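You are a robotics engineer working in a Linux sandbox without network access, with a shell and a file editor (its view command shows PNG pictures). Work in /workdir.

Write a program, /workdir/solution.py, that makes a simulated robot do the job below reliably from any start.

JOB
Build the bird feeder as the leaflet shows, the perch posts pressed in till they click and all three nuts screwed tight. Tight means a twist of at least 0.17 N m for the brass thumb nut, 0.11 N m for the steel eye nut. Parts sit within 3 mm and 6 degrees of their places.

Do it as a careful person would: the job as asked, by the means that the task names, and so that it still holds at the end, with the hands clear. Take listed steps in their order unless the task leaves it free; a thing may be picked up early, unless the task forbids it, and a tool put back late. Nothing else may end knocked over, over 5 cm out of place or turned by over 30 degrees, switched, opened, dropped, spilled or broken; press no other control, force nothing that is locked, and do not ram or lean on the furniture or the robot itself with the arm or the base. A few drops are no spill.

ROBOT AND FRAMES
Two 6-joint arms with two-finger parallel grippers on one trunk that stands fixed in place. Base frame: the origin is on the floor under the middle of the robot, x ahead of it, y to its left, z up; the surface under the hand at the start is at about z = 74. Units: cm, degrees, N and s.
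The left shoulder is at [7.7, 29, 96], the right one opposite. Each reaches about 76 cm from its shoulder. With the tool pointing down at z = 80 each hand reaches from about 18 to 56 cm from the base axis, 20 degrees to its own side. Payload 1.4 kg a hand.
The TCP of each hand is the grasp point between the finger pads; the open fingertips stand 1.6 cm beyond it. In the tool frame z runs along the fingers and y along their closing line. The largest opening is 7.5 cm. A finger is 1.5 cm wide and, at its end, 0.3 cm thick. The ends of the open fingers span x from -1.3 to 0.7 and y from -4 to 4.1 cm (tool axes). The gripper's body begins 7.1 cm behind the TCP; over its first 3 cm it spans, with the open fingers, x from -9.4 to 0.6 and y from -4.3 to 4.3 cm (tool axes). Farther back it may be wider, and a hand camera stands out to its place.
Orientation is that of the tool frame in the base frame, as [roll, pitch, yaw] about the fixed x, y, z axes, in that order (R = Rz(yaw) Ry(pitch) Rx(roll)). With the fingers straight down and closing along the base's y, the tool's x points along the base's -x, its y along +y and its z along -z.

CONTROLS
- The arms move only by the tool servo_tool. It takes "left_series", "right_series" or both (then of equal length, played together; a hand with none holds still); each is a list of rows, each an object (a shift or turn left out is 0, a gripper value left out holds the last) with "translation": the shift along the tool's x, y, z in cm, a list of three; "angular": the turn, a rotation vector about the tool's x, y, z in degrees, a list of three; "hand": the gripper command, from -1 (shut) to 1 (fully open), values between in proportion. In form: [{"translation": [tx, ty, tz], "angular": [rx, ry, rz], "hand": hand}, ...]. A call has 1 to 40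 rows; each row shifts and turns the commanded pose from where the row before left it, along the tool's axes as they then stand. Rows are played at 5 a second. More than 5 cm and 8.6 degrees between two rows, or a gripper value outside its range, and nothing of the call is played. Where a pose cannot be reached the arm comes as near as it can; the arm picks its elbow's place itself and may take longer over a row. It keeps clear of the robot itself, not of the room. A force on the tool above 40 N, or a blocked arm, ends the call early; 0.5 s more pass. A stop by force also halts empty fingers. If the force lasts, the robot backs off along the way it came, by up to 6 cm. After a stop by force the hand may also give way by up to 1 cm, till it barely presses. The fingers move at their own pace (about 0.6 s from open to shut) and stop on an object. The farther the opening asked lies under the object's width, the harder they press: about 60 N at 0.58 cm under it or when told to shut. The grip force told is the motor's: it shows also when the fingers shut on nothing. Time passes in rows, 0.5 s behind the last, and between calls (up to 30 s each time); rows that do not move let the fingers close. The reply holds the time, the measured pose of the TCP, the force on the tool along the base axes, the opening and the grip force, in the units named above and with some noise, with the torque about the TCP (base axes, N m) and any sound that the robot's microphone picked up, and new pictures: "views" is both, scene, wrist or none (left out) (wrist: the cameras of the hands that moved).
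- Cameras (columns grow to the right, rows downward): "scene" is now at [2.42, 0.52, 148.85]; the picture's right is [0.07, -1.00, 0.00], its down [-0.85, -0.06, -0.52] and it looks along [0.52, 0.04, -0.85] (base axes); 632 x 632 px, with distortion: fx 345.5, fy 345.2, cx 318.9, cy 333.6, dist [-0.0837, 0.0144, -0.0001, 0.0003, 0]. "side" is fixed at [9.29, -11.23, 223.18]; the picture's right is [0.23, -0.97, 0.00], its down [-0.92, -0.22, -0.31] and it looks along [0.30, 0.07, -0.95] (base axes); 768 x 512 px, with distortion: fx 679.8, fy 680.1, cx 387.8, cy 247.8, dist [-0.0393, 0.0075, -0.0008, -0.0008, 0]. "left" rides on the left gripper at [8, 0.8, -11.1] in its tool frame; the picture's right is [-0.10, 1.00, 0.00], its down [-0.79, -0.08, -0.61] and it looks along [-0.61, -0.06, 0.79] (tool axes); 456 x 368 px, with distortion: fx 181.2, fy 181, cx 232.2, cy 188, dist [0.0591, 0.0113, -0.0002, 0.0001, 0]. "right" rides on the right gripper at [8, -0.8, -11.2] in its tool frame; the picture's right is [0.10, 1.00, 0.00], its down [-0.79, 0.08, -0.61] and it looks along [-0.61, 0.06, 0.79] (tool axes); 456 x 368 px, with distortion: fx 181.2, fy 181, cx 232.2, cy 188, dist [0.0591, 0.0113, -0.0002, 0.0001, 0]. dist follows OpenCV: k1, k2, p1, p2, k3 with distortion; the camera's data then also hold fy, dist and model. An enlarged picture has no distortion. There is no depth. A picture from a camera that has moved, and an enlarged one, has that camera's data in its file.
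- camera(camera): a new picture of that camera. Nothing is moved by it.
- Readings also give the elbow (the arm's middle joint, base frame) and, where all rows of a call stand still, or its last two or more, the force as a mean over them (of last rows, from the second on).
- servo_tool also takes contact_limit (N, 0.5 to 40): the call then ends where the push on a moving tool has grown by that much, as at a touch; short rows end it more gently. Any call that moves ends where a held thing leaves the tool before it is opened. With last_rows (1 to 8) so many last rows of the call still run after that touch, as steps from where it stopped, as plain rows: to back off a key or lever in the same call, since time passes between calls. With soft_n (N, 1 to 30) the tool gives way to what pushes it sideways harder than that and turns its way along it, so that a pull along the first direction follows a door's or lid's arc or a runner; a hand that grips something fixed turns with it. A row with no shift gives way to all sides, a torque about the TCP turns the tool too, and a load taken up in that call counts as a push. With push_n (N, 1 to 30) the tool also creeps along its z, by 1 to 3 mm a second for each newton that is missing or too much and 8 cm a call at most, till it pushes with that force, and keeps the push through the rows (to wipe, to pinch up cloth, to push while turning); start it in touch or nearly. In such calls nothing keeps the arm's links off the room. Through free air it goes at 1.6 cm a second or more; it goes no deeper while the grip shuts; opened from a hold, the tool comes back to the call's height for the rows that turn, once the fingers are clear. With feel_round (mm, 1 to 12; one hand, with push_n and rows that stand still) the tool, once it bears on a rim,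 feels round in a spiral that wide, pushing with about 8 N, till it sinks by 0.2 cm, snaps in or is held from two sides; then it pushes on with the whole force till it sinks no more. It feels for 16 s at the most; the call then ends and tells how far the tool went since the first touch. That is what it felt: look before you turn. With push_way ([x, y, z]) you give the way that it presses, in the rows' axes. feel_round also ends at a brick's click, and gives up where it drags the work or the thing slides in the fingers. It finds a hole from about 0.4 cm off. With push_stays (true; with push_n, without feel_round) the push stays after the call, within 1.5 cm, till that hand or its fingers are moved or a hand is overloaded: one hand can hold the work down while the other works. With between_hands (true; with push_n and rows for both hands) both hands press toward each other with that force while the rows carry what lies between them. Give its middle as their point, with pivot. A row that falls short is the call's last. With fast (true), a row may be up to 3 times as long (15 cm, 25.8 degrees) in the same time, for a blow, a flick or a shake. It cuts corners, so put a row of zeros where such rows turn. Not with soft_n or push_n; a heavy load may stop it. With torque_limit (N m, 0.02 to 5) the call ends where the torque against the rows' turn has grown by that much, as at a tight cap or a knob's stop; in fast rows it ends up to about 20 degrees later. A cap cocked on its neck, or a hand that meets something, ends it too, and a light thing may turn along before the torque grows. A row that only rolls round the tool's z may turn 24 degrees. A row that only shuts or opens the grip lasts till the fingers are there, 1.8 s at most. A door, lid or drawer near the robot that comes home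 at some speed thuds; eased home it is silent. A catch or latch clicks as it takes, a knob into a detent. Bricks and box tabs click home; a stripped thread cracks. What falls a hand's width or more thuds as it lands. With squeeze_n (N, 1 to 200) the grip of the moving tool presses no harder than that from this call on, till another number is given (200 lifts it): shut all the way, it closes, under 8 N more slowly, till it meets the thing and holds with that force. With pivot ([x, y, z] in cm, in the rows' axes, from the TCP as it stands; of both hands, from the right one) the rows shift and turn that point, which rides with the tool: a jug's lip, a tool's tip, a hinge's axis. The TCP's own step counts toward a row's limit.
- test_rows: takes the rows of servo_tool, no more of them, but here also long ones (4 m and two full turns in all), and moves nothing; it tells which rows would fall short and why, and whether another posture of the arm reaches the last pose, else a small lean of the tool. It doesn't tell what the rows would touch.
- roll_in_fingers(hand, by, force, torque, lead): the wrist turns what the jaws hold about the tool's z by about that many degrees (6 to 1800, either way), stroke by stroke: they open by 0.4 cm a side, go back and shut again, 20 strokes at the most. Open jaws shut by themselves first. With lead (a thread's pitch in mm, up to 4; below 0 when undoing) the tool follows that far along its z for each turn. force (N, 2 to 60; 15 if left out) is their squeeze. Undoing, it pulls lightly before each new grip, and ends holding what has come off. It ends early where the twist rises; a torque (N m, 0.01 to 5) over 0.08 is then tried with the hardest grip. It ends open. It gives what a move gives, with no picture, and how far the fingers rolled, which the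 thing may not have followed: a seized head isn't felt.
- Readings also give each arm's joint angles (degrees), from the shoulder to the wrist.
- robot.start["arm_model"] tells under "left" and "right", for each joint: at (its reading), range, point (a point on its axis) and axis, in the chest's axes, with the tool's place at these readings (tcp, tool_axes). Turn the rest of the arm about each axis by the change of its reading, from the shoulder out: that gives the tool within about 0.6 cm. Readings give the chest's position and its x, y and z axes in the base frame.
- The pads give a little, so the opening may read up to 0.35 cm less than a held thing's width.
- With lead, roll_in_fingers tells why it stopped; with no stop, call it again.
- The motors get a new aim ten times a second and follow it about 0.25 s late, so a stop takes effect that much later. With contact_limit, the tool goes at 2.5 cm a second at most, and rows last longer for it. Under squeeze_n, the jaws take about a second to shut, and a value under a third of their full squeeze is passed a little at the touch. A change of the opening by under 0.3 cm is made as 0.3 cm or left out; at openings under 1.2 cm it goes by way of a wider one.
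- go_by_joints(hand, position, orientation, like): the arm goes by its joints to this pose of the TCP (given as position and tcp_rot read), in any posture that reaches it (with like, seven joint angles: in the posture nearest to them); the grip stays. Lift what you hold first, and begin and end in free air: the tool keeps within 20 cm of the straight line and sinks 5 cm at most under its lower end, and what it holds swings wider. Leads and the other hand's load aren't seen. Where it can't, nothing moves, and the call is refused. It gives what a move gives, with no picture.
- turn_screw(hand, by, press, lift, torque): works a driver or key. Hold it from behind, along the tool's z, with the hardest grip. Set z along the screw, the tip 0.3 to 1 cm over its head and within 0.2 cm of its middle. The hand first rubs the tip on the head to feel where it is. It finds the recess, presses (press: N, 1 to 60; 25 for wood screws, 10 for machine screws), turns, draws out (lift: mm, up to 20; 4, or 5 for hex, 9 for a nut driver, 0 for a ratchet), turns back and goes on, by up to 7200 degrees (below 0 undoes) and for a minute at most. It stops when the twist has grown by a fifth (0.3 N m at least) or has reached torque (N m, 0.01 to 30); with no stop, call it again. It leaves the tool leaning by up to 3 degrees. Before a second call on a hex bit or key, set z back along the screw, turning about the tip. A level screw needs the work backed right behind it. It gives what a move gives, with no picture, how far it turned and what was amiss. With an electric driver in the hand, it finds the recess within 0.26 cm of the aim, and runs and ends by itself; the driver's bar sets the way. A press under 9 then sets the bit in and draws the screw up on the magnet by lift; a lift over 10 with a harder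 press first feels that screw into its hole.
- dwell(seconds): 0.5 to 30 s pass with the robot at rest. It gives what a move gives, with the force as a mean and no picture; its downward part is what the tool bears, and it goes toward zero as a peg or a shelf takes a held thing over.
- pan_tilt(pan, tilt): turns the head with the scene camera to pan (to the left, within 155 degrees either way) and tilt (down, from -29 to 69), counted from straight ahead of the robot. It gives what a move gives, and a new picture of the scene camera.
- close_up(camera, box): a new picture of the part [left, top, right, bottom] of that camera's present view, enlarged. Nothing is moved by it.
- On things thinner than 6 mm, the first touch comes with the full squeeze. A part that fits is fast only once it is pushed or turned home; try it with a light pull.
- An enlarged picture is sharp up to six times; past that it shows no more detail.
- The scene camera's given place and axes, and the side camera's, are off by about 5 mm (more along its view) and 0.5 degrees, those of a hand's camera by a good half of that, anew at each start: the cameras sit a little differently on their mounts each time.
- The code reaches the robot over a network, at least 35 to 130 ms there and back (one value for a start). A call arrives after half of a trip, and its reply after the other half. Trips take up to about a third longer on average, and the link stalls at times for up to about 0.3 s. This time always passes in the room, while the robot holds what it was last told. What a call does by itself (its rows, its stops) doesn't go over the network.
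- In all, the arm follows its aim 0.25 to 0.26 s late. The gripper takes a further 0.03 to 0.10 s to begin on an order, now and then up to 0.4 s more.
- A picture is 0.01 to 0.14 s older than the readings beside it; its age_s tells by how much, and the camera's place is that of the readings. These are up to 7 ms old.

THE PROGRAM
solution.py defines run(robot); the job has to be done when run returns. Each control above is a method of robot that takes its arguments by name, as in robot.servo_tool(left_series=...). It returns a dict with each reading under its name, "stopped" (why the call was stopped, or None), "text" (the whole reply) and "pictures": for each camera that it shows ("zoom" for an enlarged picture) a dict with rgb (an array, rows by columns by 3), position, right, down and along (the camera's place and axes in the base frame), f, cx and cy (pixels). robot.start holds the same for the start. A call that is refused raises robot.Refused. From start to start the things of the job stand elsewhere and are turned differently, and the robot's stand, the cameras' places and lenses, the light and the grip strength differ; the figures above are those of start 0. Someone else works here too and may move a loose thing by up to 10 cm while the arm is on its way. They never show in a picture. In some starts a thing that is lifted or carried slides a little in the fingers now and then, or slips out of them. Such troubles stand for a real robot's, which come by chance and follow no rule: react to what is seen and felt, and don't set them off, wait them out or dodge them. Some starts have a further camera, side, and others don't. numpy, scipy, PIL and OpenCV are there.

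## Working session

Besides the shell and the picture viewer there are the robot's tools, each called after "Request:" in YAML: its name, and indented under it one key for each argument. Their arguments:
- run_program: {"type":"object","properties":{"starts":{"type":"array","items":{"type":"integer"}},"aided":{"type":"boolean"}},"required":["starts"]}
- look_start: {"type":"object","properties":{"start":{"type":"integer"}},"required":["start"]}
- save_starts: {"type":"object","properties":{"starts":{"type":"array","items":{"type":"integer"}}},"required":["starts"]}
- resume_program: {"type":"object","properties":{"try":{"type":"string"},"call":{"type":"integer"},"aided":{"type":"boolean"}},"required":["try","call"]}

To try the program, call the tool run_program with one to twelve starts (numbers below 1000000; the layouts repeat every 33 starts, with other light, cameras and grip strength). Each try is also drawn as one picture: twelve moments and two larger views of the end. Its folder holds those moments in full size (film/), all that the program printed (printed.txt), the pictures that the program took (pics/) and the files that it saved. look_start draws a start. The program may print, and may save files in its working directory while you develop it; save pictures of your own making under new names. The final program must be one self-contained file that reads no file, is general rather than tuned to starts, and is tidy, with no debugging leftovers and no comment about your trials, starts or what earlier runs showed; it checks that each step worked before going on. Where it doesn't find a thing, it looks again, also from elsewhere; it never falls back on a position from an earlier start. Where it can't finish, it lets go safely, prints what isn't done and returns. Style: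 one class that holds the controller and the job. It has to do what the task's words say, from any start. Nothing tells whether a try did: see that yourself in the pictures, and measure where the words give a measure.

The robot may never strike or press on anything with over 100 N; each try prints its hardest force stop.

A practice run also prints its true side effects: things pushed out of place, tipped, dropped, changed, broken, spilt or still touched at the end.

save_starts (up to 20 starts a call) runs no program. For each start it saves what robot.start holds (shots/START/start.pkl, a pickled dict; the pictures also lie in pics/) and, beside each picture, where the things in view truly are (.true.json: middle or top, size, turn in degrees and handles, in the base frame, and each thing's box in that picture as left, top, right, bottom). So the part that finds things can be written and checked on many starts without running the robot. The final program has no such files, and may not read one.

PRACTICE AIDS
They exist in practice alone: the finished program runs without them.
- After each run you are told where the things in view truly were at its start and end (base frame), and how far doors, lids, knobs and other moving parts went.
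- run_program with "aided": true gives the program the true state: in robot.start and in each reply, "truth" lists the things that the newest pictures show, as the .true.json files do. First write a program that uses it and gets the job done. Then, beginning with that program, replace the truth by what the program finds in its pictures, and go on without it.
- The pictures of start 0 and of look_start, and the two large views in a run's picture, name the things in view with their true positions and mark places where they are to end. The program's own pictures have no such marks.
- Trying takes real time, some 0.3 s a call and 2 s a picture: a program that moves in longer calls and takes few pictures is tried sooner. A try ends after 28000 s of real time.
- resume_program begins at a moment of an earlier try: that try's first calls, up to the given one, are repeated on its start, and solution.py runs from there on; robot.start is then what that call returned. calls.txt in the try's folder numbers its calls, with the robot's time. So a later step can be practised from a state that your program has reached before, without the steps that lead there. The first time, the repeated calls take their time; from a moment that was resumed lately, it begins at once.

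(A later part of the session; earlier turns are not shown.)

```bash
cd /workdir; ls -la . src dev tools tmp runs; wc -l src/*.py
```

```text
.:
total 48
drwxr-xr-x 10 agent agent 4096 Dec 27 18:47 .
drwxr-xr-x 22 root  root  4096 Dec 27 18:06 ..
drwxr-xr-x  3 agent agent 4096 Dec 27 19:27 dev
drwxr-xr-x  2 agent agent 4096 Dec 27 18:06 pics
drwxr-xr-x 24 agent agent 4096 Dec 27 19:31 runs
drwxr-xr-x 22 agent agent 4096 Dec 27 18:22 shots
-rw-r--r--  1 agent agent  480 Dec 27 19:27 solution.py
drwxr-xr-x  2 agent agent 4096 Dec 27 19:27 src
drwxr-xr-x  3 agent agent 4096 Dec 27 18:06 start0
drwxr-xr-x  2 agent agent 4096 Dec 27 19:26 tmp
drwxr-xr-x  2 agent agent 4096 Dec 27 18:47 tools

dev:
total 136
drwxr-xr-x  3 agent agent  4096 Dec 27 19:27 .
drwxr-xr-x 10 agent agent  4096 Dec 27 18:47 ..
drwxr-xr-x  2 agent agent  4096 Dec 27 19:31 __pycache__
-rw-r--r--  1 agent agent  1785 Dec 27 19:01 aid.py
-rw-r--r--  1 agent agent  2408 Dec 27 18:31 bot.py
-rw-r--r--  1 agent agent 84309 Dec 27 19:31 core.py
-rw-r--r--  1 agent agent  1735 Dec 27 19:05 dims.py
-rw-r--r--  1 agent agent  2923 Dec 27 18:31 kin.py
-rw-r--r--  1 agent agent  1079 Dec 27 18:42 models0.py
-rw-r--r--  1 agent agent  3270 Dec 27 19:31 rig.py
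-rw-r--r--  1 agent agent   819 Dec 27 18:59 show.py
-rw-r--r--  1 agent agent  8486 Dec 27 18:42 vis.py

runs:
total 96
drwxr-xr-x 24 agent agent 4096 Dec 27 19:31 .
drwxr-xr-x 10 agent agent 4096 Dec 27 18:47 ..
drwxr-xr-x  4 agent agent 4096 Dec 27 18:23 002_start0
drwxr-xr-x  4 agent agent 4096 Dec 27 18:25 003_start0
drwxr-xr-x  4 agent agent 4096 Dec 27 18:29 004_start0
drwxr-xr-x  4 agent agent 4096 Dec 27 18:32 005_start0
drwxr-xr-x  4 agent agent 4096 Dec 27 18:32 005_start1
drwxr-xr-x  4 agent agent 4096 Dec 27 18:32 005_start2
drwxr-xr-x  4 agent agent 4096 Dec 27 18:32 005_start3
drwxr-xr-x  4 agent agent 4096 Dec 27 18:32 005_start4
drwxr-xr-x  4 agent agent 4096 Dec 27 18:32 005_start5
drwxr-xr-x  4 agent agent 4096 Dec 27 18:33 005_start6
drwxr-xr-x  4 agent agent 4096 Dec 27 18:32 005_start7
drwxr-xr-x  4 agent agent 4096 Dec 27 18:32 005_start8
drwxr-xr-x  4 agent agent 4096 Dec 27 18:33 005_start9
drwxr-xr-x  4 agent agent 4096 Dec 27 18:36 006_start0
drwxr-xr-x  4 agent agent 4096 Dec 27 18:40 007_start1
drwxr-xr-x  4 agent agent 4096 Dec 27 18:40 007_start10
drwxr-xr-x  4 agent agent 4096 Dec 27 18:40 007_start3
drwxr-xr-x  4 agent agent 4096 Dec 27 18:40 007_start4
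drwxr-xr-x  4 agent agent 4096 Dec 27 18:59 008_start1
drwxr-xr-x  4 agent agent 4096 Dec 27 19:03 009_start1
drwxr-xr-x  4 agent agent 4096 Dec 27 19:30 010_start8
drwxr-xr-x  4 agent agent 4096 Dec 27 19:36 011_start8

src:
total 112
drwxr-xr-x  2 agent agent  4096 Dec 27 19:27 .
drwxr-xr-x 10 agent agent  4096 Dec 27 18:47 ..
-rw-r--r--  1 agent agent  6563 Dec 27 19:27 00_head.py
-rw-r--r--  1 agent agent 12804 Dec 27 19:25 10_shapes.py
-rw-r--r--  1 agent agent  5367 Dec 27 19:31 15_gripper.py
-rw-r--r--  1 agent agent  7905 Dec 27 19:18 20_fit.py
-rw-r--r--  1 agent agent  5877 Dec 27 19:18 25_find.py
-rw-r--r--  1 agent agent  3324 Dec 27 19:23 27_grips.py
-rw-r--r--  1 agent agent 14442 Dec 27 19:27 30_class.py
-rw-r--r--  1 agent agent  7361 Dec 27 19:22 35_search.py
-rw-r--r--  1 agent agent  2780 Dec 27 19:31 37_watch.py
-rw-r--r--  1 agent agent  4115 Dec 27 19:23 40_plan.py
-rw-r--r--  1 agent agent  6520 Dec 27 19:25 45_choose.py
-rw-r--r--  1 agent agent  7251 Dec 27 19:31 50_move.py

tmp:
total 199136
drwxr-xr-x  2 agent agent     4096 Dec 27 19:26 .
drwxr-xr-x 10 agent agent     4096 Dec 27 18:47 ..
-rw-r--r--  1 agent agent  2266698 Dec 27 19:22 a.png
-rw-r--r--  1 agent agent   508172 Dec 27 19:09 b.png
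-rw-r--r--  1 agent agent  1930297 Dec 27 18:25 c.png
-rw-r--r--  1 agent agent 95080987 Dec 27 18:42 cal.pkl
-rw-r--r--  1 agent agent     1383 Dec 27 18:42 cal.py
-rw-r--r--  1 agent agent 95079548 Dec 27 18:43 cal2.pkl
-rw-r--r--  1 agent agent      602 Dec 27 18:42 cal2.py
-rw-r--r--  1 agent agent     2029 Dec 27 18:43 cal3.py
-rw-r--r--  1 agent agent     5280 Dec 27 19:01 data1.py
-rw-r--r--  1 agent agent     1008 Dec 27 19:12 det1.py
-rw-r--r--  1 agent agent     2094 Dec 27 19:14 det2.py
-rw-r--r--  1 agent agent      865 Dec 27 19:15 det3.py
-rw-r--r--  1 agent agent     3929 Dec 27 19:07 fitd.py
-rw-r--r--  1 agent agent     1926 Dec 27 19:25 plan1.py
-rw-r--r--  1 agent agent  3337340 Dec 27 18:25 sides0.png
-rw-r--r--  1 agent agent  3346894 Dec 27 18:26 sides1.png
-rw-r--r--  1 agent agent   855888 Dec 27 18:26 sides2.png
-rw-r--r--  1 agent agent   359429 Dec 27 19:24 state0.pkl
-rw-r--r--  1 agent agent   300883 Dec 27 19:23 state3.pkl
-rw-r--r--  1 agent agent   359428 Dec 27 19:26 state5.pkl
-rw-r--r--  1 agent agent   359428 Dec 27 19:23 state8.pkl
-rw-r--r--  1 agent agent     1502 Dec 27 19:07 t.py
-rw-r--r--  1 agent agent    51122 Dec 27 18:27 truth20.json

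tools:
total 24
drwxr-xr-x  2 agent agent 4096 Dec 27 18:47 .
drwxr-xr-x 10 agent agent 4096 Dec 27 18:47 ..
-rw-r--r--  1 agent agent  172 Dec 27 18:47 build.py
-rw-r--r--  1 agent agent  618 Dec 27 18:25 m2.py
-rw-r--r--  1 agent agent  347 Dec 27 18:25 mont.py
-rw-r--r--  1 agent agent  680 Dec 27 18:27 stat.py
  182 src/00_head.py
  256 src/10_shapes.py
  100 src/15_gripper.py
  162 src/20_fit.py
  103 src/25_find.py
   56 src/27_grips.py
  289 src/30_class.py
  128 src/35_search.py
   55 src/37_watch.py
   71 src/40_plan.py
  101 src/45_choose.py
  145 src/50_move.py
 1648 total
```

```bash
cd /workdir; cat src/00_head.py src/10_shapes.py src/15_gripper.py
```

```text
"""Builds the bird feeder of the leaflet with two arms.

Every part has an edge model that is fitted to enlarged pictures.  One Kalman filter joins these
fits: it holds the poses of the parts and cameras and the errors of both arms' readings.  A planner
picks hand, grip and path for each part, and each step is checked by sight and touch.
Lengths are in cm, forces in N; angles are in degrees, but radians inside six-vectors.
"""
import itertools

import cv2
import numpy as np
from scipy.spatial import ConvexHull
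from scipy.spatial.transform import Rotation

TABLE = 74.0
SIDE = {'left': 1, 'right': -1}
OTHER = {'left': 'right', 'right': 'left'}
JOINT_LOW = np.array([-148.0, -88, 2, -88, 2, -118])
JOINT_HIGH = np.array([173.0, 118, 175, 88, 178, 118])
UP = np.array([0.0, 0, 1])
DEG = np.pi / 180


# ---------------------------------------------------------------- poses

def unit(v):
    v = np.asarray(v, float)
    return v / (np.linalg.norm(v, axis=-1, keepdims=True) + 1e-12)


def shift(x=0.0, y=0.0, z=0.0):
    T = np.eye(4)
    T[:3, 3] = x, y, z
    return T


def turn(axis, degrees):
    """Pose, or array of poses, turned about the axis 0, 1 or 2."""
    a = np.asarray(degrees, float) * DEG
    T = np.zeros(a.shape + (4, 4))
    i, j = (axis + 1) % 3, (axis + 2) % 3
    T[..., axis, axis] = T[..., 3, 3] = 1
    T[..., i, i] = T[..., j, j] = np.cos(a)
    T[..., j, i] = np.sin(a)
    T[..., i, j] = -np.sin(a)
    return T


def frame(R, p):
    T = np.eye(4)
    T[:3, :3], T[:3, 3] = R, p
    return T


def inv(T):
    return np.linalg.inv(T)


def apply(T, P):
    return np.asarray(P, float) @ T[:3, :3].T + T[:3, 3]


def step(d):
    """The pose that a six-vector (shift, rotation vector) stands for."""
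    return frame(cv2.Rodrigues(np.array(d[3:], float))[0], d[:3])


def delta(A, B):
    """The six-vector from pose A to pose B, in A's axes."""
    D = inv(A) @ B
    return np.r_[D[:3, 3], Rotation.from_matrix(D[:3, :3]).as_rotvec()]


def apart(A, B):
    """Distance and angle between two poses."""
    d = delta(A, B)
    return np.linalg.norm(d[:3]), np.linalg.norm(d[3:]) / DEG


def adjoint(T):
    R = T[:3, :3]
    return np.block([[R, np.cross(T[:3, 3], R.T).T], [np.zeros((3, 3)), R]])


def spread(place, angle):
    """Covariance of a six-vector from its standard deviations (one or three each)."""
    return np.diag(np.r_[np.ones(3) * place, np.ones(3) * angle * DEG] ** 2)


def level_spread(T, middle, place, yaw, height=0.04, lean=0.3):
    """Covariance, in its own axes, of a thing at T that may slide and turn on a level surface."""
    A = adjoint(frame(T[:3, :3].T, middle))
    return A @ spread((place, place, height), (lean, lean, yaw)) @ A.T


def heading(v):
    return np.arctan2(v[1], v[0]) / DEG


def tilt(T):
    return np.arccos(np.clip(T[2, 2], -1, 1)) / DEG


def straight(A, B, length=4.0, angle=7.0):
    """Poses on the straight way from A (left out) to B."""
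    far, turned = apart(A, B)
    n = max(1, int(np.ceil(max(far / length, turned / angle))))
    d = delta(A, B)
    return [A @ step(d * k / n) for k in range(1, n + 1)]


def nearest_on(line, T):
    """The pose on a line of poses that is nearest to T."""
    dense = [line[0]] + [P for A, B in zip(line, line[1:]) for P in straight(A, B, 0.02, 0.3)]
    return min(dense, key=lambda P: np.linalg.norm(P[:3, 3] - T[:3, 3]) + np.linalg.norm(P[:3, :3] - T[:3, :3]))


def rows(start, way):
    """The servo's rows that lead through some poses."""
    steps = [delta(A, B) for A, B in zip([start] + list(way), way)]
    return [dict(translation=d[:3].tolist(), angular=(d[3:] / DEG).tolist()) for d in steps]


# ---------------------------------------------------------------- the arm

def links(hand, q):
    """Frames of an arm's six links and of its tool, for one set of joint angles or many."""
    q, s = np.asarray(q, float), SIDE[hand]
    F = [shift(6, 30 * s, 96) @ turn(2, -s * q[..., 0])]
    F.append(F[-1] @ shift(2, 0, 0) @ turn(1, q[..., 1]))
    F.append(F[-1] @ shift(0, 0, 26.4) @ turn(1, q[..., 2]))
    F.append(F[-1] @ shift(-6, 0, 24.5) @ turn(1, q[..., 3]))
    F.append(F[-1] @ shift(0, 0, 7.4) @ turn(0, s * (90 - q[..., 4])))
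    F.append(F[-1] @ turn(2, -s * q[..., 5]))
    F.append(F[-1] @ shift(4.39, 0, 16.63))
    return F


def joint_angles(hand, T):
    """Joint angles for one tool pose or many; nan beyond the arm's length."""
    s = SIDE[hand]
    wrist = (T @ [-4.39, 0, -16.63, 1])[..., :3] - [6, 30 * s, 96]
    swing = np.arctan2(wrist[..., 1], wrist[..., 0])
    local = turn(2, -swing / DEG) @ T
    pitch = (np.arctan2(local[..., 0, 2], local[..., 2, 2]) + 1) % (2 * np.pi) - 1
    side = np.arcsin(np.clip(-local[..., 1, 2], -1, 1))
    out = np.hypot(wrist[..., 0], wrist[..., 1]) - 2 - 7.4 * np.sin(pitch)
    high = wrist[..., 2] - 7.4 * np.cos(pitch)
    upper, fore = 26.4, np.hypot(24.5, 6)
    cosine = (out ** 2 + high ** 2 - upper ** 2 - fore ** 2) / (2 * upper * fore)
    bend = np.arccos(np.where(np.abs(cosine) <= 1, cosine, np.nan))
    shoulder = np.arctan2(out, high) - np.arctan2(fore * np.sin(bend), upper + fore * np.cos(bend))
    elbow = bend + np.arctan2(6, 24.5)
    rest = turn(0, -side / DEG) @ turn(1, -pitch / DEG) @ local
    roll = np.arctan2(rest[..., 1, 0], rest[..., 0, 0])
    return np.stack([-s * swing, shoulder, elbow, pitch - shoulder - elbow,
                     np.pi / 2 - s * side, -s * roll], -1) / DEG


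def joint_room(q):
    """Degrees left to the nearest joint stop or to the stretched elbow; negative beyond them."""
    low = np.maximum(JOINT_LOW, [-148, -88, 22, -88, 15, -118])
    high = np.minimum(JOINT_HIGH, [173, 118, 165, 88, 165, 118])
    return np.nan_to_num(np.minimum(q - low, high - q).min(-1), nan=-99)


def joint_twists(hand, F):
    """What one degree of each joint does, as columns of six-vectors in the base frame."""
    s = SIDE[hand]
    axes = [-s * F[0][:3, 2], F[1][:3, 1], F[2][:3, 1], F[3][:3, 1], -s * F[4][:3, 0], -s * F[5][:3, 2]]
    return np.array([np.r_[np.cross(f[:3, 3], a), a] for f, a in zip(F, axes)]).T * DEG


def joint_loads(hand, F):
    """Torque of the arm's own weight on each joint, N m."""
    twists, load = joint_twists(hand, F) / DEG, np.zeros(6)
    for link, middle, mass in ((1, (0, 0, 13), 1.3), (2, (-4, 0, 12), 0.9), (3, (0, 0, 5), 0.45),
                               (4, (0, 0, 2), 0.4), (5, (0, 0, 6), 0.7)):
        weight = -0.0981 * mass * UP
        load[:link + 1] += (np.r_[weight, np.cross(apply(F[link], middle), weight)] @ twists)[:link + 1]
    return load


# ---------------------------------------------------------------- shapes
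# A shape has edges, which pictures are fitted to, and convex solids, which hide and block things.
# An edge sample is: point, tangent, the normals of its two faces, and a radius if it is instead
# the axis of a round body, whose outline then lies that far to one side.

def circle(radius, centre=(0, 0), corners=24):
    a = np.arange(corners) * 2 * np.pi / corners
    return np.c_[np.cos(a), np.sin(a)] * radius + centre


def rectangle(a, b, radius=0.0, centre=(0, 0)):
    corners = []
    for k, (sx, sy) in enumerate(((1, 1), (-1, 1), (-1, -1), (1, -1))):
        for t in (90 * k + np.linspace(0, 90, 4 if radius else 1)) * DEG:
            corners.append([sx * (a - radius) + radius * np.cos(t), sy * (b - radius) + radius * np.sin(t)])
    return np.array(corners) + centre


def extrude(outline, low, high):
    return np.array([[*p, z] for p in outline for z in (low, high)], float)


def box(x, y, z):
    return np.array(list(itertools.product(x, y, z)), float)


def hull(points, count=14):
    """The main planes round some points, as rows (outward normal, offset)."""
    H = ConvexHull(points)
    a, b, c = points[H.simplices.T]
    planes = []
    for e in H.equations[np.argsort(-np.linalg.norm(np.cross(b - a, c - a), axis=1))]:
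        if not any(e[:3] @ p[:3] > 0.97 for p in planes):
            planes.append(np.r_[e[:3], -(points @ e[:3]).max()])
    return np.array((planes + [planes[0]] * count)[:count])


def moved_solids(T, solids, grow=0.0):
    normals = solids[..., :3] @ T[:3, :3].T
    return np.concatenate([normals, (solids[..., 3] - normals @ T[:3, 3] - grow)[..., None]], -1)


def line(a, b, face1, face2, gap, radius=0.0):
    a, b = np.asarray(a, float), np.asarray(b, float)
    n = max(1, int(round(np.linalg.norm(b - a) / gap)))
    return [np.r_[a + (b - a) * t, unit(b - a), unit(face1), unit(face2), radius] for t in (np.arange(n) + 0.5) / n]


def rim(outline, z, gap, up=1, hole=False):
    """The edge round a top face (a bottom face with up = -1) or round a hole in it."""
    return [e for a, b in zip(outline, np.roll(outline, -1, 0))
            for e in line([*a, z], [*b, z], up * UP, np.array([b[1] - a[1], a[0] - b[0], 0]) * (-1 if hole else 1), gap)]


def prism(outline, low, high, gap, bottom=True):
    outline = np.asarray(outline, float)
    sides = np.roll(outline, -1, 0) - outline
    faces = unit(np.c_[sides[:, 1], -sides[:, 0], np.zeros(len(sides))])
    edges = rim(outline, high, gap) + (rim(outline, low, gap, -1) if bottom else [])
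    for k, p in enumerate(outline):
        if faces[k] @ faces[k - 1] < 0.85:
            edges += line([*p, low], [*p, high], faces[k - 1], faces[k], gap)
    return edges


def tube(a, b, radius, gap):
    return line(a, b, np.zeros(3), np.zeros(3), gap, radius) + line(a, b, np.zeros(3), np.zeros(3), gap, -radius)


def moved_edges(T, edges):
    E = np.array(edges)
    return list(np.c_[apply(T, E[:, :3]), (E[:, 3:12].reshape(-1, 3) @ T[:3, :3].T).reshape(-1, 9), E[:, 12]])


def make_shape(edges, solids, colour=None, shrink=0.06):
    """Solids are given by their corners; they hide their own edges only from `shrink` inside on."""
    solids = [np.asarray(s, float) for s in solids]
    edges = np.array(edges)
    corners = np.vstack(solids)
    return dict(edges=edges, solids=np.array([hull(s) for s in solids]), pieces=solids, corners=corners, colour=colour,
                shrink=shrink, middle=(corners.min(0) + corners.max(0)) / 2, size=np.ptp(corners, axis=0),
                bounds=np.array([box(*zip(s.min(0), s.max(0))) for s in solids]))


ALONG_X = frame([[0, 0, 1], [1, 0, 0], [0, 1, 0]], np.zeros(3))   # turns a y-z profile into a bar along x


def floor_shape(top=1.7, rod=7.4, rod_top=16.9):
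    z = top - 0.07
    edges = prism(rectangle(15, 9.5, 1.2), 0, top, 0.5) + rim(rectangle(5.81, 2.08), z, 0.5, hole=True)
    solids = [extrude(rectangle(15, 9.5, 1.2), 0, top)]
    for s in (1, -1):
        for hole in (rectangle(5.81, 2.12, 0, (0, 4.9 * s)), rectangle(0.98, 4.57, 0, (rod * s, 0)),
                     circle(2.18, (11.8 * s, 0)), circle(0.52, (10 * s, 8.2), 12), circle(0.52, (10 * s, -8.2), 12)):
            edges += rim(hole, z, 0.5, hole=True)
        edges += tube((rod * s, 0, rod_top - 1.8), (rod * s, 0, rod_top - 0.2), 0.3, 0.2)
        solids.append(extrude(circle(0.34, (rod * s, 0), 8), top, rod_top))
    return make_shape(edges, solids, 'wood', 0.15)


def pan_shape(a=5.7, b=1.98, high=1.8, corner=0.42):
    walls = [box((-a, a), (s * b, s * (b - 0.1)), (0, high)) for s in (1, -1)]
    walls += [box((s * a, s * (a - 0.1)), (-b, b), (0, high)) for s in (1, -1)]
    return make_shape(prism(rectangle(a, b, corner), 0, high, 0.3),
                      walls + [box((-a, a), (-b, b), (0, 0.12))], 'steel', 0.03)


def wedge_shape(a=5.7, b=1.97, side=1.74, high=3.6):
    profile = [(-b, 0), (b, 0), (b, side), (0, high), (-b, side)]
    return make_shape(moved_edges(ALONG_X, prism(profile, -a, a, 0.3)),
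                      [apply(ALONG_X, extrude(profile, -a, a))], 'pale')


def lathe(profile, gap, corners):
    """Edges of a round body from its profile (radius, z), which runs upward with the body on its left."""
    profile, edges = np.array(profile, float), []
    sides = unit(np.diff(profile, axis=0))
    faces = sides[:, ::-1] * [1, -1]
    for (r, low), (R, high) in zip(profile[:-1], profile[1:]):
        if r == R:
            edges += tube((0, 0, low), (0, 0, high), r, gap)
    for (r, z), before, after in zip(profile[1:-1], faces[:-1], faces[1:]):
        if before[0] * after[1] - before[1] * after[0] > 0.6:
            edges += [np.r_[r * c, z, -c[1], c[0], 0, before[0] * c, before[1], after[0] * c, after[1], 0]
                      for c in circle(1, corners=corners)]
    return edges


def drums(*pieces):
    return [extrude(circle(r, corners=12), low, high) for r, low, high in pieces]


def post_shape(foot=0.495, body=0.797, pin=0.395, low=0.76, high=2.77, top=4.05, bevel=0.06):
    profile = [(0, 0), (foot - bevel, 0), (foot, bevel), (foot, low), (body, low), (body, high), (pin, high),
               (pin, top - bevel), (pin - bevel, top), (0, top)]
    return make_shape(lathe(profile, 0.12, 20), drums((foot, 0, low), (body, low, high), (pin, high, top)), 'green')


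def cup_shape(foot=2.06, outer=2.41, inner=2.1, low=1.0, ledge=1.7, high=3.0):
    edges = lathe([(0, 0), (foot, 0), (foot, low), (outer, ledge), (outer, high), (0, high)], 0.15, 48)
    return make_shape(edges + rim(circle(inner, corners=36), high, 1, hole=True),
                      drums((foot, 0, ledge), (outer, ledge, high)), 'blue', 0.1)


def thumb_shape(hub=0.9, outer=1.23, low=0.48, high=1.38, hole=0.33):
    edges = lathe([(0, 0), (hub, 0), (hub, low), (outer, low), (outer, high), (0, high)], 0.15, 36)
    return make_shape(edges + rim(circle(hole, corners=16), high, 1, hole=True),
                      drums((hub, 0, low), (outer, low, high)), 'brass')


def eye_shape(collar=1.0, high=1.11, centre=2.69, ring=1.28, wire=0.33, hole=0.33):
    points = np.insert(circle(ring, (0, centre)), 1, 0, 1)
    edges = lathe([(0, 0), (collar, 0), (collar, high), (0, high)], 0.15, 28) + rim(circle(hole, corners=10), 0, 1, -1, True)
    for a, b in zip(points, np.roll(points, -1, 0)):
        edges += tube(a, b, wire, 1)
    ball = wire * np.vstack([np.eye(3), -np.eye(3), unit(box((-1, 1), (-1, 1), (-1, 1)))])
    solids = [np.vstack([points[k] + ball, points[(k + 3) % 24] + ball]) for k in range(0, 24, 3)]
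    return make_shape(edges, solids + drums((collar, 0, high)), 'steel', 0.1)


def strip_shape(a, b, high, corner, holes, radius, colour, stud=None, sunk=0.07):
    """A flat bar with holes along it and perhaps a stud (radius, top) in its middle."""
    edges, solids = prism(rectangle(a, b, corner), 0, high, 0.3), [extrude(rectangle(a, b, corner), 0, high)]
    for x in holes:
        edges += rim(circle(radius, (x, 0), 16), high - sunk, 0.2, hole=True)
    if stud:
        edges += tube((0, 0, high), (0, 0, stud[1]), stud[0], 0.2)
        solids.append(extrude(circle(stud[0], corners=8), high, stud[1]))
    return make_shape(edges, solids, colour, 0.1)


def rail_shape(a=11.3, b=0.9, high=0.97, corner=0.4, hole=10.0, radius=0.45):
    return strip_shape(a, b, high, corner, (hole, -hole), radius, 'pale')


def bar_shape(a=9.0, b=0.99, high=0.79, corner=0.4, hole=7.4, radius=0.365, stud=0.29, top=1.6):
    return strip_shape(a, b, high, corner, (hole, -hole), radius, 'steel', (stud, top))


def holder_shape(a=8.0, b=1.7, high=1.38, corner=0.4, pitch=4.2, radius=0.585):
    return strip_shape(a, b, high, corner, pitch * np.array([-1.5, -0.5, 0.5, 1.5]), radius, 'drab')


def end_shape(a=0.895, b=4.47, eave=10.42, high=12.5, ridge=1.18, groove=3.39, wide=0.21, stop=3.0, bore=0.355):
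    """Its two grooves face +x."""
    profile = [(-b, 0), (b, 0), (b, eave), (ridge, high), (-ridge, high), (-b, eave)]
    edges = moved_edges(ALONG_X, prism(profile, -a, a, 0.4)) + rim(circle(bore, corners=12), high - 0.05, 0.2, hole=True)
    for y, s in itertools.product((groove, -groove), (1, -1)):
        edges += line((a, y + s * wide, stop), (a, y + s * wide, eave + 0.6), (1, 0, 0), (0, -s, 0), 0.4)
    return make_shape(edges, [apply(ALONG_X, extrude(profile, -a, a))], 'wood', 0.1)


def pane_shape(a=6.9, b=0.15, high=7.6):
    return make_shape(prism(rectangle(a, b), 0, high, 0.3), [box((-a, a), (-b, b), (0, high))], 'glass', 0.04)


def roof_shape(a=10.5, b=7.2, ridge=1.2, top=5.5, under=3.7, thick=0.79, hole=7.4, radius=0.36):
    beam = [(-ridge, under), (ridge, under), (ridge, top), (-ridge, top)]
    slope = np.array([(ridge, under), (b, 0), (b, thick), (ridge, under + thick)])
    edges, solids = prism(beam, -a, a, 0.4), [extrude(beam, -a, a)]
    for profile in (slope, slope[::-1] * [-1, 1]):
        edges += prism(profile, -a, a, 0.5)
        solids.append(extrude(profile, -a, a))
    edges = moved_edges(ALONG_X, edges)
    for x in (hole, -hole):
        edges += rim(circle(radius, (x, 0), 16), top - 0.05, 0.2, hole=True)
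    return make_shape(edges, [apply(ALONG_X, s) for s in solids], 'green', 0.08)


def rack_shape(a=12.46, b=5.41, high=1.98, corner=0.58):
    return make_shape(prism(rectangle(a, b, corner), 0, high, 0.4), [extrude(rectangle(a, b, corner), 0, high)], 'drab')



def leaflet_shape(a=21.1, slant=30.3, lean=32):
    """The leaflet on its stand; it faces -x and its lower edge lies on the y axis."""
    sheet = turn(1, lean) @ ALONG_X
    edges = rim(rectangle(a, slant / 2, 0, (0, slant / 2)), 0, 0.6, -1)
    corners = apply(sheet, box((-a, a), (0, slant), (0,)))
    return make_shape(moved_edges(sheet, edges), [np.vstack([corners, corners * [1, 1, 0]])], 'paper', 0.3)


SHAPES = dict(floor=floor_shape(), pan=pan_shape(), wedge=wedge_shape(), post=post_shape(), rail=rail_shape(),
              cup=cup_shape(), end=end_shape(), pane=pane_shape(), roof=roof_shape(), bar=bar_shape(),
              thumb=thumb_shape(), eye=eye_shape(), rack=rack_shape(), holder=holder_shape(), leaflet=leaflet_shape())
ROUND = ('post', 'cup', 'thumb')
NUTS = ('thumb', 'eye')
for _kind, _shape in SHAPES.items():
    _shape['headings'] = 1 if _kind in ROUND else dict(end=360, leaflet=70).get(_kind, 180)

# The ways in which a kind can rest, as turns about its x and y; the first is how it is laid out.
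RESTS = dict(pan=[(0, 0), (180, 0), (90, 0)], wedge=[(0, 0), (137, 0), (90, 0)], post=[(90, 0), (0, 0), (180, 0)],
             rail=[(0, 0), (90, 0)], cup=[(0, 0), (180, 0), (90, 0)], pane=[(0, 0), (90, 0)],
             end=[(0, 0), (0, 90), (0, -90), (90, 0)], roof=[(0, 0), (142, 0)], bar=[(0, 0), (131, 0), (90, 0)],
             thumb=[(0, 0), (180, 0), (90, 0)], eye=[(101, 0), (0, 0)])

# Mean and spread of each material's tones, counted from the table's.
COLOURS = dict(wood=((-0.15, 0.85, 0.0), (0.45, 0.25, 0.11)), pale=((0.05, 0.36, 0.05), (0.45, 0.16, 0.08)),
               brass=((0.1, 0.9, 0.28), (0.5, 0.35, 0.13)), drab=((-0.35, 0.2, 0.0), (0.5, 0.12, 0.06)),
               green=((-0.4, -0.1, 0.48), (0.45, 0.16, 0.2)), blue=((-0.5, -0.9, 0.0), (0.5, 0.35, 0.15)),
               glass=((0.0, -0.22, 0.07), (0.4, 0.14, 0.07)), steel=((0.15, -0.1, 0.0), (0.6, 0.13, 0.07)),
               paper=((0.2, -0.05, 0.0), (0.4, 0.15, 0.08)))


def kind(name):
    return name.split()[0]


def rests(name):
    """The poses of a thing that rests on z = 0 with its middle over the origin."""
    shape, poses = SHAPES[kind(name)], []
    for roll, pitch in RESTS.get(kind(name), [(0, 0)]):
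        T = turn(1, pitch) @ turn(0, roll) @ shift(*-shape['middle'])
        poses.append(shift(0, 0, -apply(T, shape['corners'])[:, 2].min()) @ T)
    return poses

# The finger's section, from its tip up: z, the x of its slanted edge, and its thickness.
FINGER = np.array([(1.6, -0.8, 0.29), (0.0, -2.0, 0.58), (-1.05, -2.9, 0.76), (-4.3, -5.8, 2.17), (-6.3, -7.0, 2.7)])
FINGER_FRONT = 0.6
FINGER_CORNERS = np.array([(x, y, z) for z, back, thick in FINGER for x in (FINGER_FRONT, back) for y in (0, thick)])
FINGER_SOLIDS = {s: np.array([hull(np.array([(x, s * y, z) for z, back, thick in FINGER[k:k + 3]
                                             for x in (FINGER_FRONT, back) for y in (0, thick)])) for k in (0, 2)])
                 for s in (1, -1)}


def fingers_shape(width=7.5):
    """The outline of the fingers as the hand's camera sees it."""
    edges = []
    for s in (1, -1):
        pad = np.array([(0.5, 0, 1.6), (-0.75, 0, 1.55), (-3.28, 0, -2)]) + [0, s * width / 2, 0]
        back = np.array([(0.6, 0.29, 1.5), (0.57, 0.76, -1.05), (0.53, 2.17, -4.3)]) * [1, s, 1] + [0, s * width / 2, 0]
        for k in (0, 1):
            edges += line(pad[k], pad[k + 1], (0, -s, 0), (-k, 0.3 * s, 1), 0.15)
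            edges += line(back[k], back[k + 1], (1, 0, 0), (-1, 0.3 * s, 0), 0.2)
        edges += line((0.6, s * (width / 2 + 0.06), 1.6), (0.6, s * (width / 2 + 0.22), 1.6), (1, 0, 0), UP, 0.04)
    return make_shape(edges, [box((-9.4, 0.6), (-4.3, 4.3), (-8.7, -7.1))])


def gripper_solids(width):
    """Fingers and their carriage in the tool frame, for what they hide."""
    reach = max(4.4, width / 2 + 2.7)
    return np.concatenate([moved_solids(shift(0, s * width / 2, 0), FINGER_SOLIDS[s]) for s in (1, -1)]
                          + [[hull(box((-9.4, 0.7), (-reach, reach), (-8.8, -6.1)))]])


def gripper_balls(hand, width):
    """The gripper as balls (x, y, z, radius) in the tool frame: the fingers', and the rest."""
    fingers = []
    for z in (1.45, 0.9, 0.3, -0.4, -1.2, -2.1, -3.1, -4.2, -5.3):
        back, thick = (np.interp(-z, -FINGER[:, 0], FINGER[:, k]) for k in (1, 2))
        r = thick / 2
        for x in np.linspace(FINGER_FRONT - r, back + r, 3 + (z < 0) + (z < -1)):
            fingers += [(x, s * (width / 2 + r), z, r) for s in (1, -1)]
    reach = max(4.3, width / 2 + 2.7)
    body = [(x, y, -7.4, 1.2) for x in np.linspace(-8.3, -0.5, 6) for y in np.linspace(1.1 - reach, reach - 1.1, 6)]
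    body += [(-4.4, 0, z, 3.0) for z in (-10.5, -12.5, -14.5)] + [(-7.5, y, -10.0, 1.3) for y in (-0.7, 0.7)]
    body += [(x, SIDE[hand] * 0.065 * (x + 4.4), -12.3, 0.55) for x in np.arange(-1, 8, 0.9)]
    return np.array(fingers), np.array(body + [(8.65, SIDE[hand] * 0.85, -11.9, 1.55)])


def carried(T, balls):
    """Where some balls are at each of many poses."""
    return balls[:, :3] @ T[:, :3, :3].transpose(0, 2, 1) + T[:, None, :3, 3]


ARM_BALLS = {2: np.array([(0, 0, 0, 5.0)] + [(-6, 0, z, 4.2) for z in (5, 10, 15, 20)]),
             3: np.array([(0, 0, 0, 4.6), (-3.5, 0, 3, 3.8), (-5.5, 0, 7.4, 3.8), (-2, 0, 7.4, 3.8), (0.5, 0, 7.4, 3.4)]),
             1: np.array([(0, 0, z, 4.6) for z in (15, 20)])}

ARM_SOLIDS = {1: np.array([hull(box((-5, 5), (-5.5, 5.5), (-5, 32)))]),
              2: np.array([hull(box((-10.5, 4), (-5, 5), (-5, 29)))]),
              3: np.array([hull(box((-9.5, 4.5), (-4.5, 4.5), (-4.5, 11.5)))]),
              6: np.array([hull(box((-8.8, -1), (-3.4, 3.4), (-15, -8))), hull(box((-1, 10.3), (-2.2, 2.2), (-13.6, -10.3)))])}
PLATE = box((-20, 16.2), (-45, 45), (79.5, 86.2))    # the arms' mounting plate
PLATE_SOLID = np.array([hull(PLATE)])

ROBOT_BOXES = [PLATE + [0.6, 0, 0], box((-20, 6), (-9, 9), (86, 160))] + [box((0, 12), (24 * s, 36 * s), (86, 101)) for s in (1, -1)]
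ROBOT_BOXES += [box((-50, 120), (68 * s, 90 * s), (0, 200)) for s in (1, -1)]    # the arms stay over the table
ARM_BOXES = [(1, box((-5, 5), (-5.5, 5.5), (-5, 32))), (2, box((-10.5, 4), (-5, 5), (-5, 29))),
             (3, box((-9.5, 4.5), (-4.5, 4.5), (-4.5, 11.5))), (6, box((-9.5, 10.3), (-6.5, 6.5), (-15, 1.6)))]
SWEEP = np.array([0.8, 0.8, 0.6, 0.4, 0.3, 0.2])   # cm that a degree of each joint moves the hand, at most


def gaps(P, radii, obstacles):
    """For each row of ball centres, the least gap (up to 3 cm) to the table and to some obstacles."""
    least = np.minimum((P[..., 2] - radii).min(1) - TABLE, 3)
    low, high = (P - radii[:, None]).min(1) - 3, (P + radii[:, None]).max(1) + 3
    for a, b, planes, name in obstacles:
        rows = np.flatnonzero((low < b).all(1) & (high > a).all(1))
        if len(rows):
            near = np.maximum(a - P[rows], P[rows] - b).max(2) - radii
            i, j = np.nonzero(near < least[rows, None])
            depth = (P[rows[i], j] @ planes[:, :3].T + planes[:, 3]).max(1) - radii[j]
            np.minimum.at(least, rows[i], np.maximum(depth, near[i, j]))
    return least


def branch(node):
    while node:
        yield node[0]
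        node = node[1]


def shortened(path, is_free, rng):
    """Cuts corners off a path wherever the cut is free."""
    for _ in range(14):
        if len(path) > 2:
            i, j = sorted(rng.choice(len(path) - 1, 2, replace=False))
            a, b = (path[k] + (path[k + 1] - path[k]) * rng.random() for k in (i, j))
            if is_free(a, b):
                path = path[:i + 1] + [a, b] + path[j + 1:]
    for i in range(len(path) - 2, 0, -1):
        if is_free(path[i - 1], path[i + 1]):
            del path[i]
    return path
```

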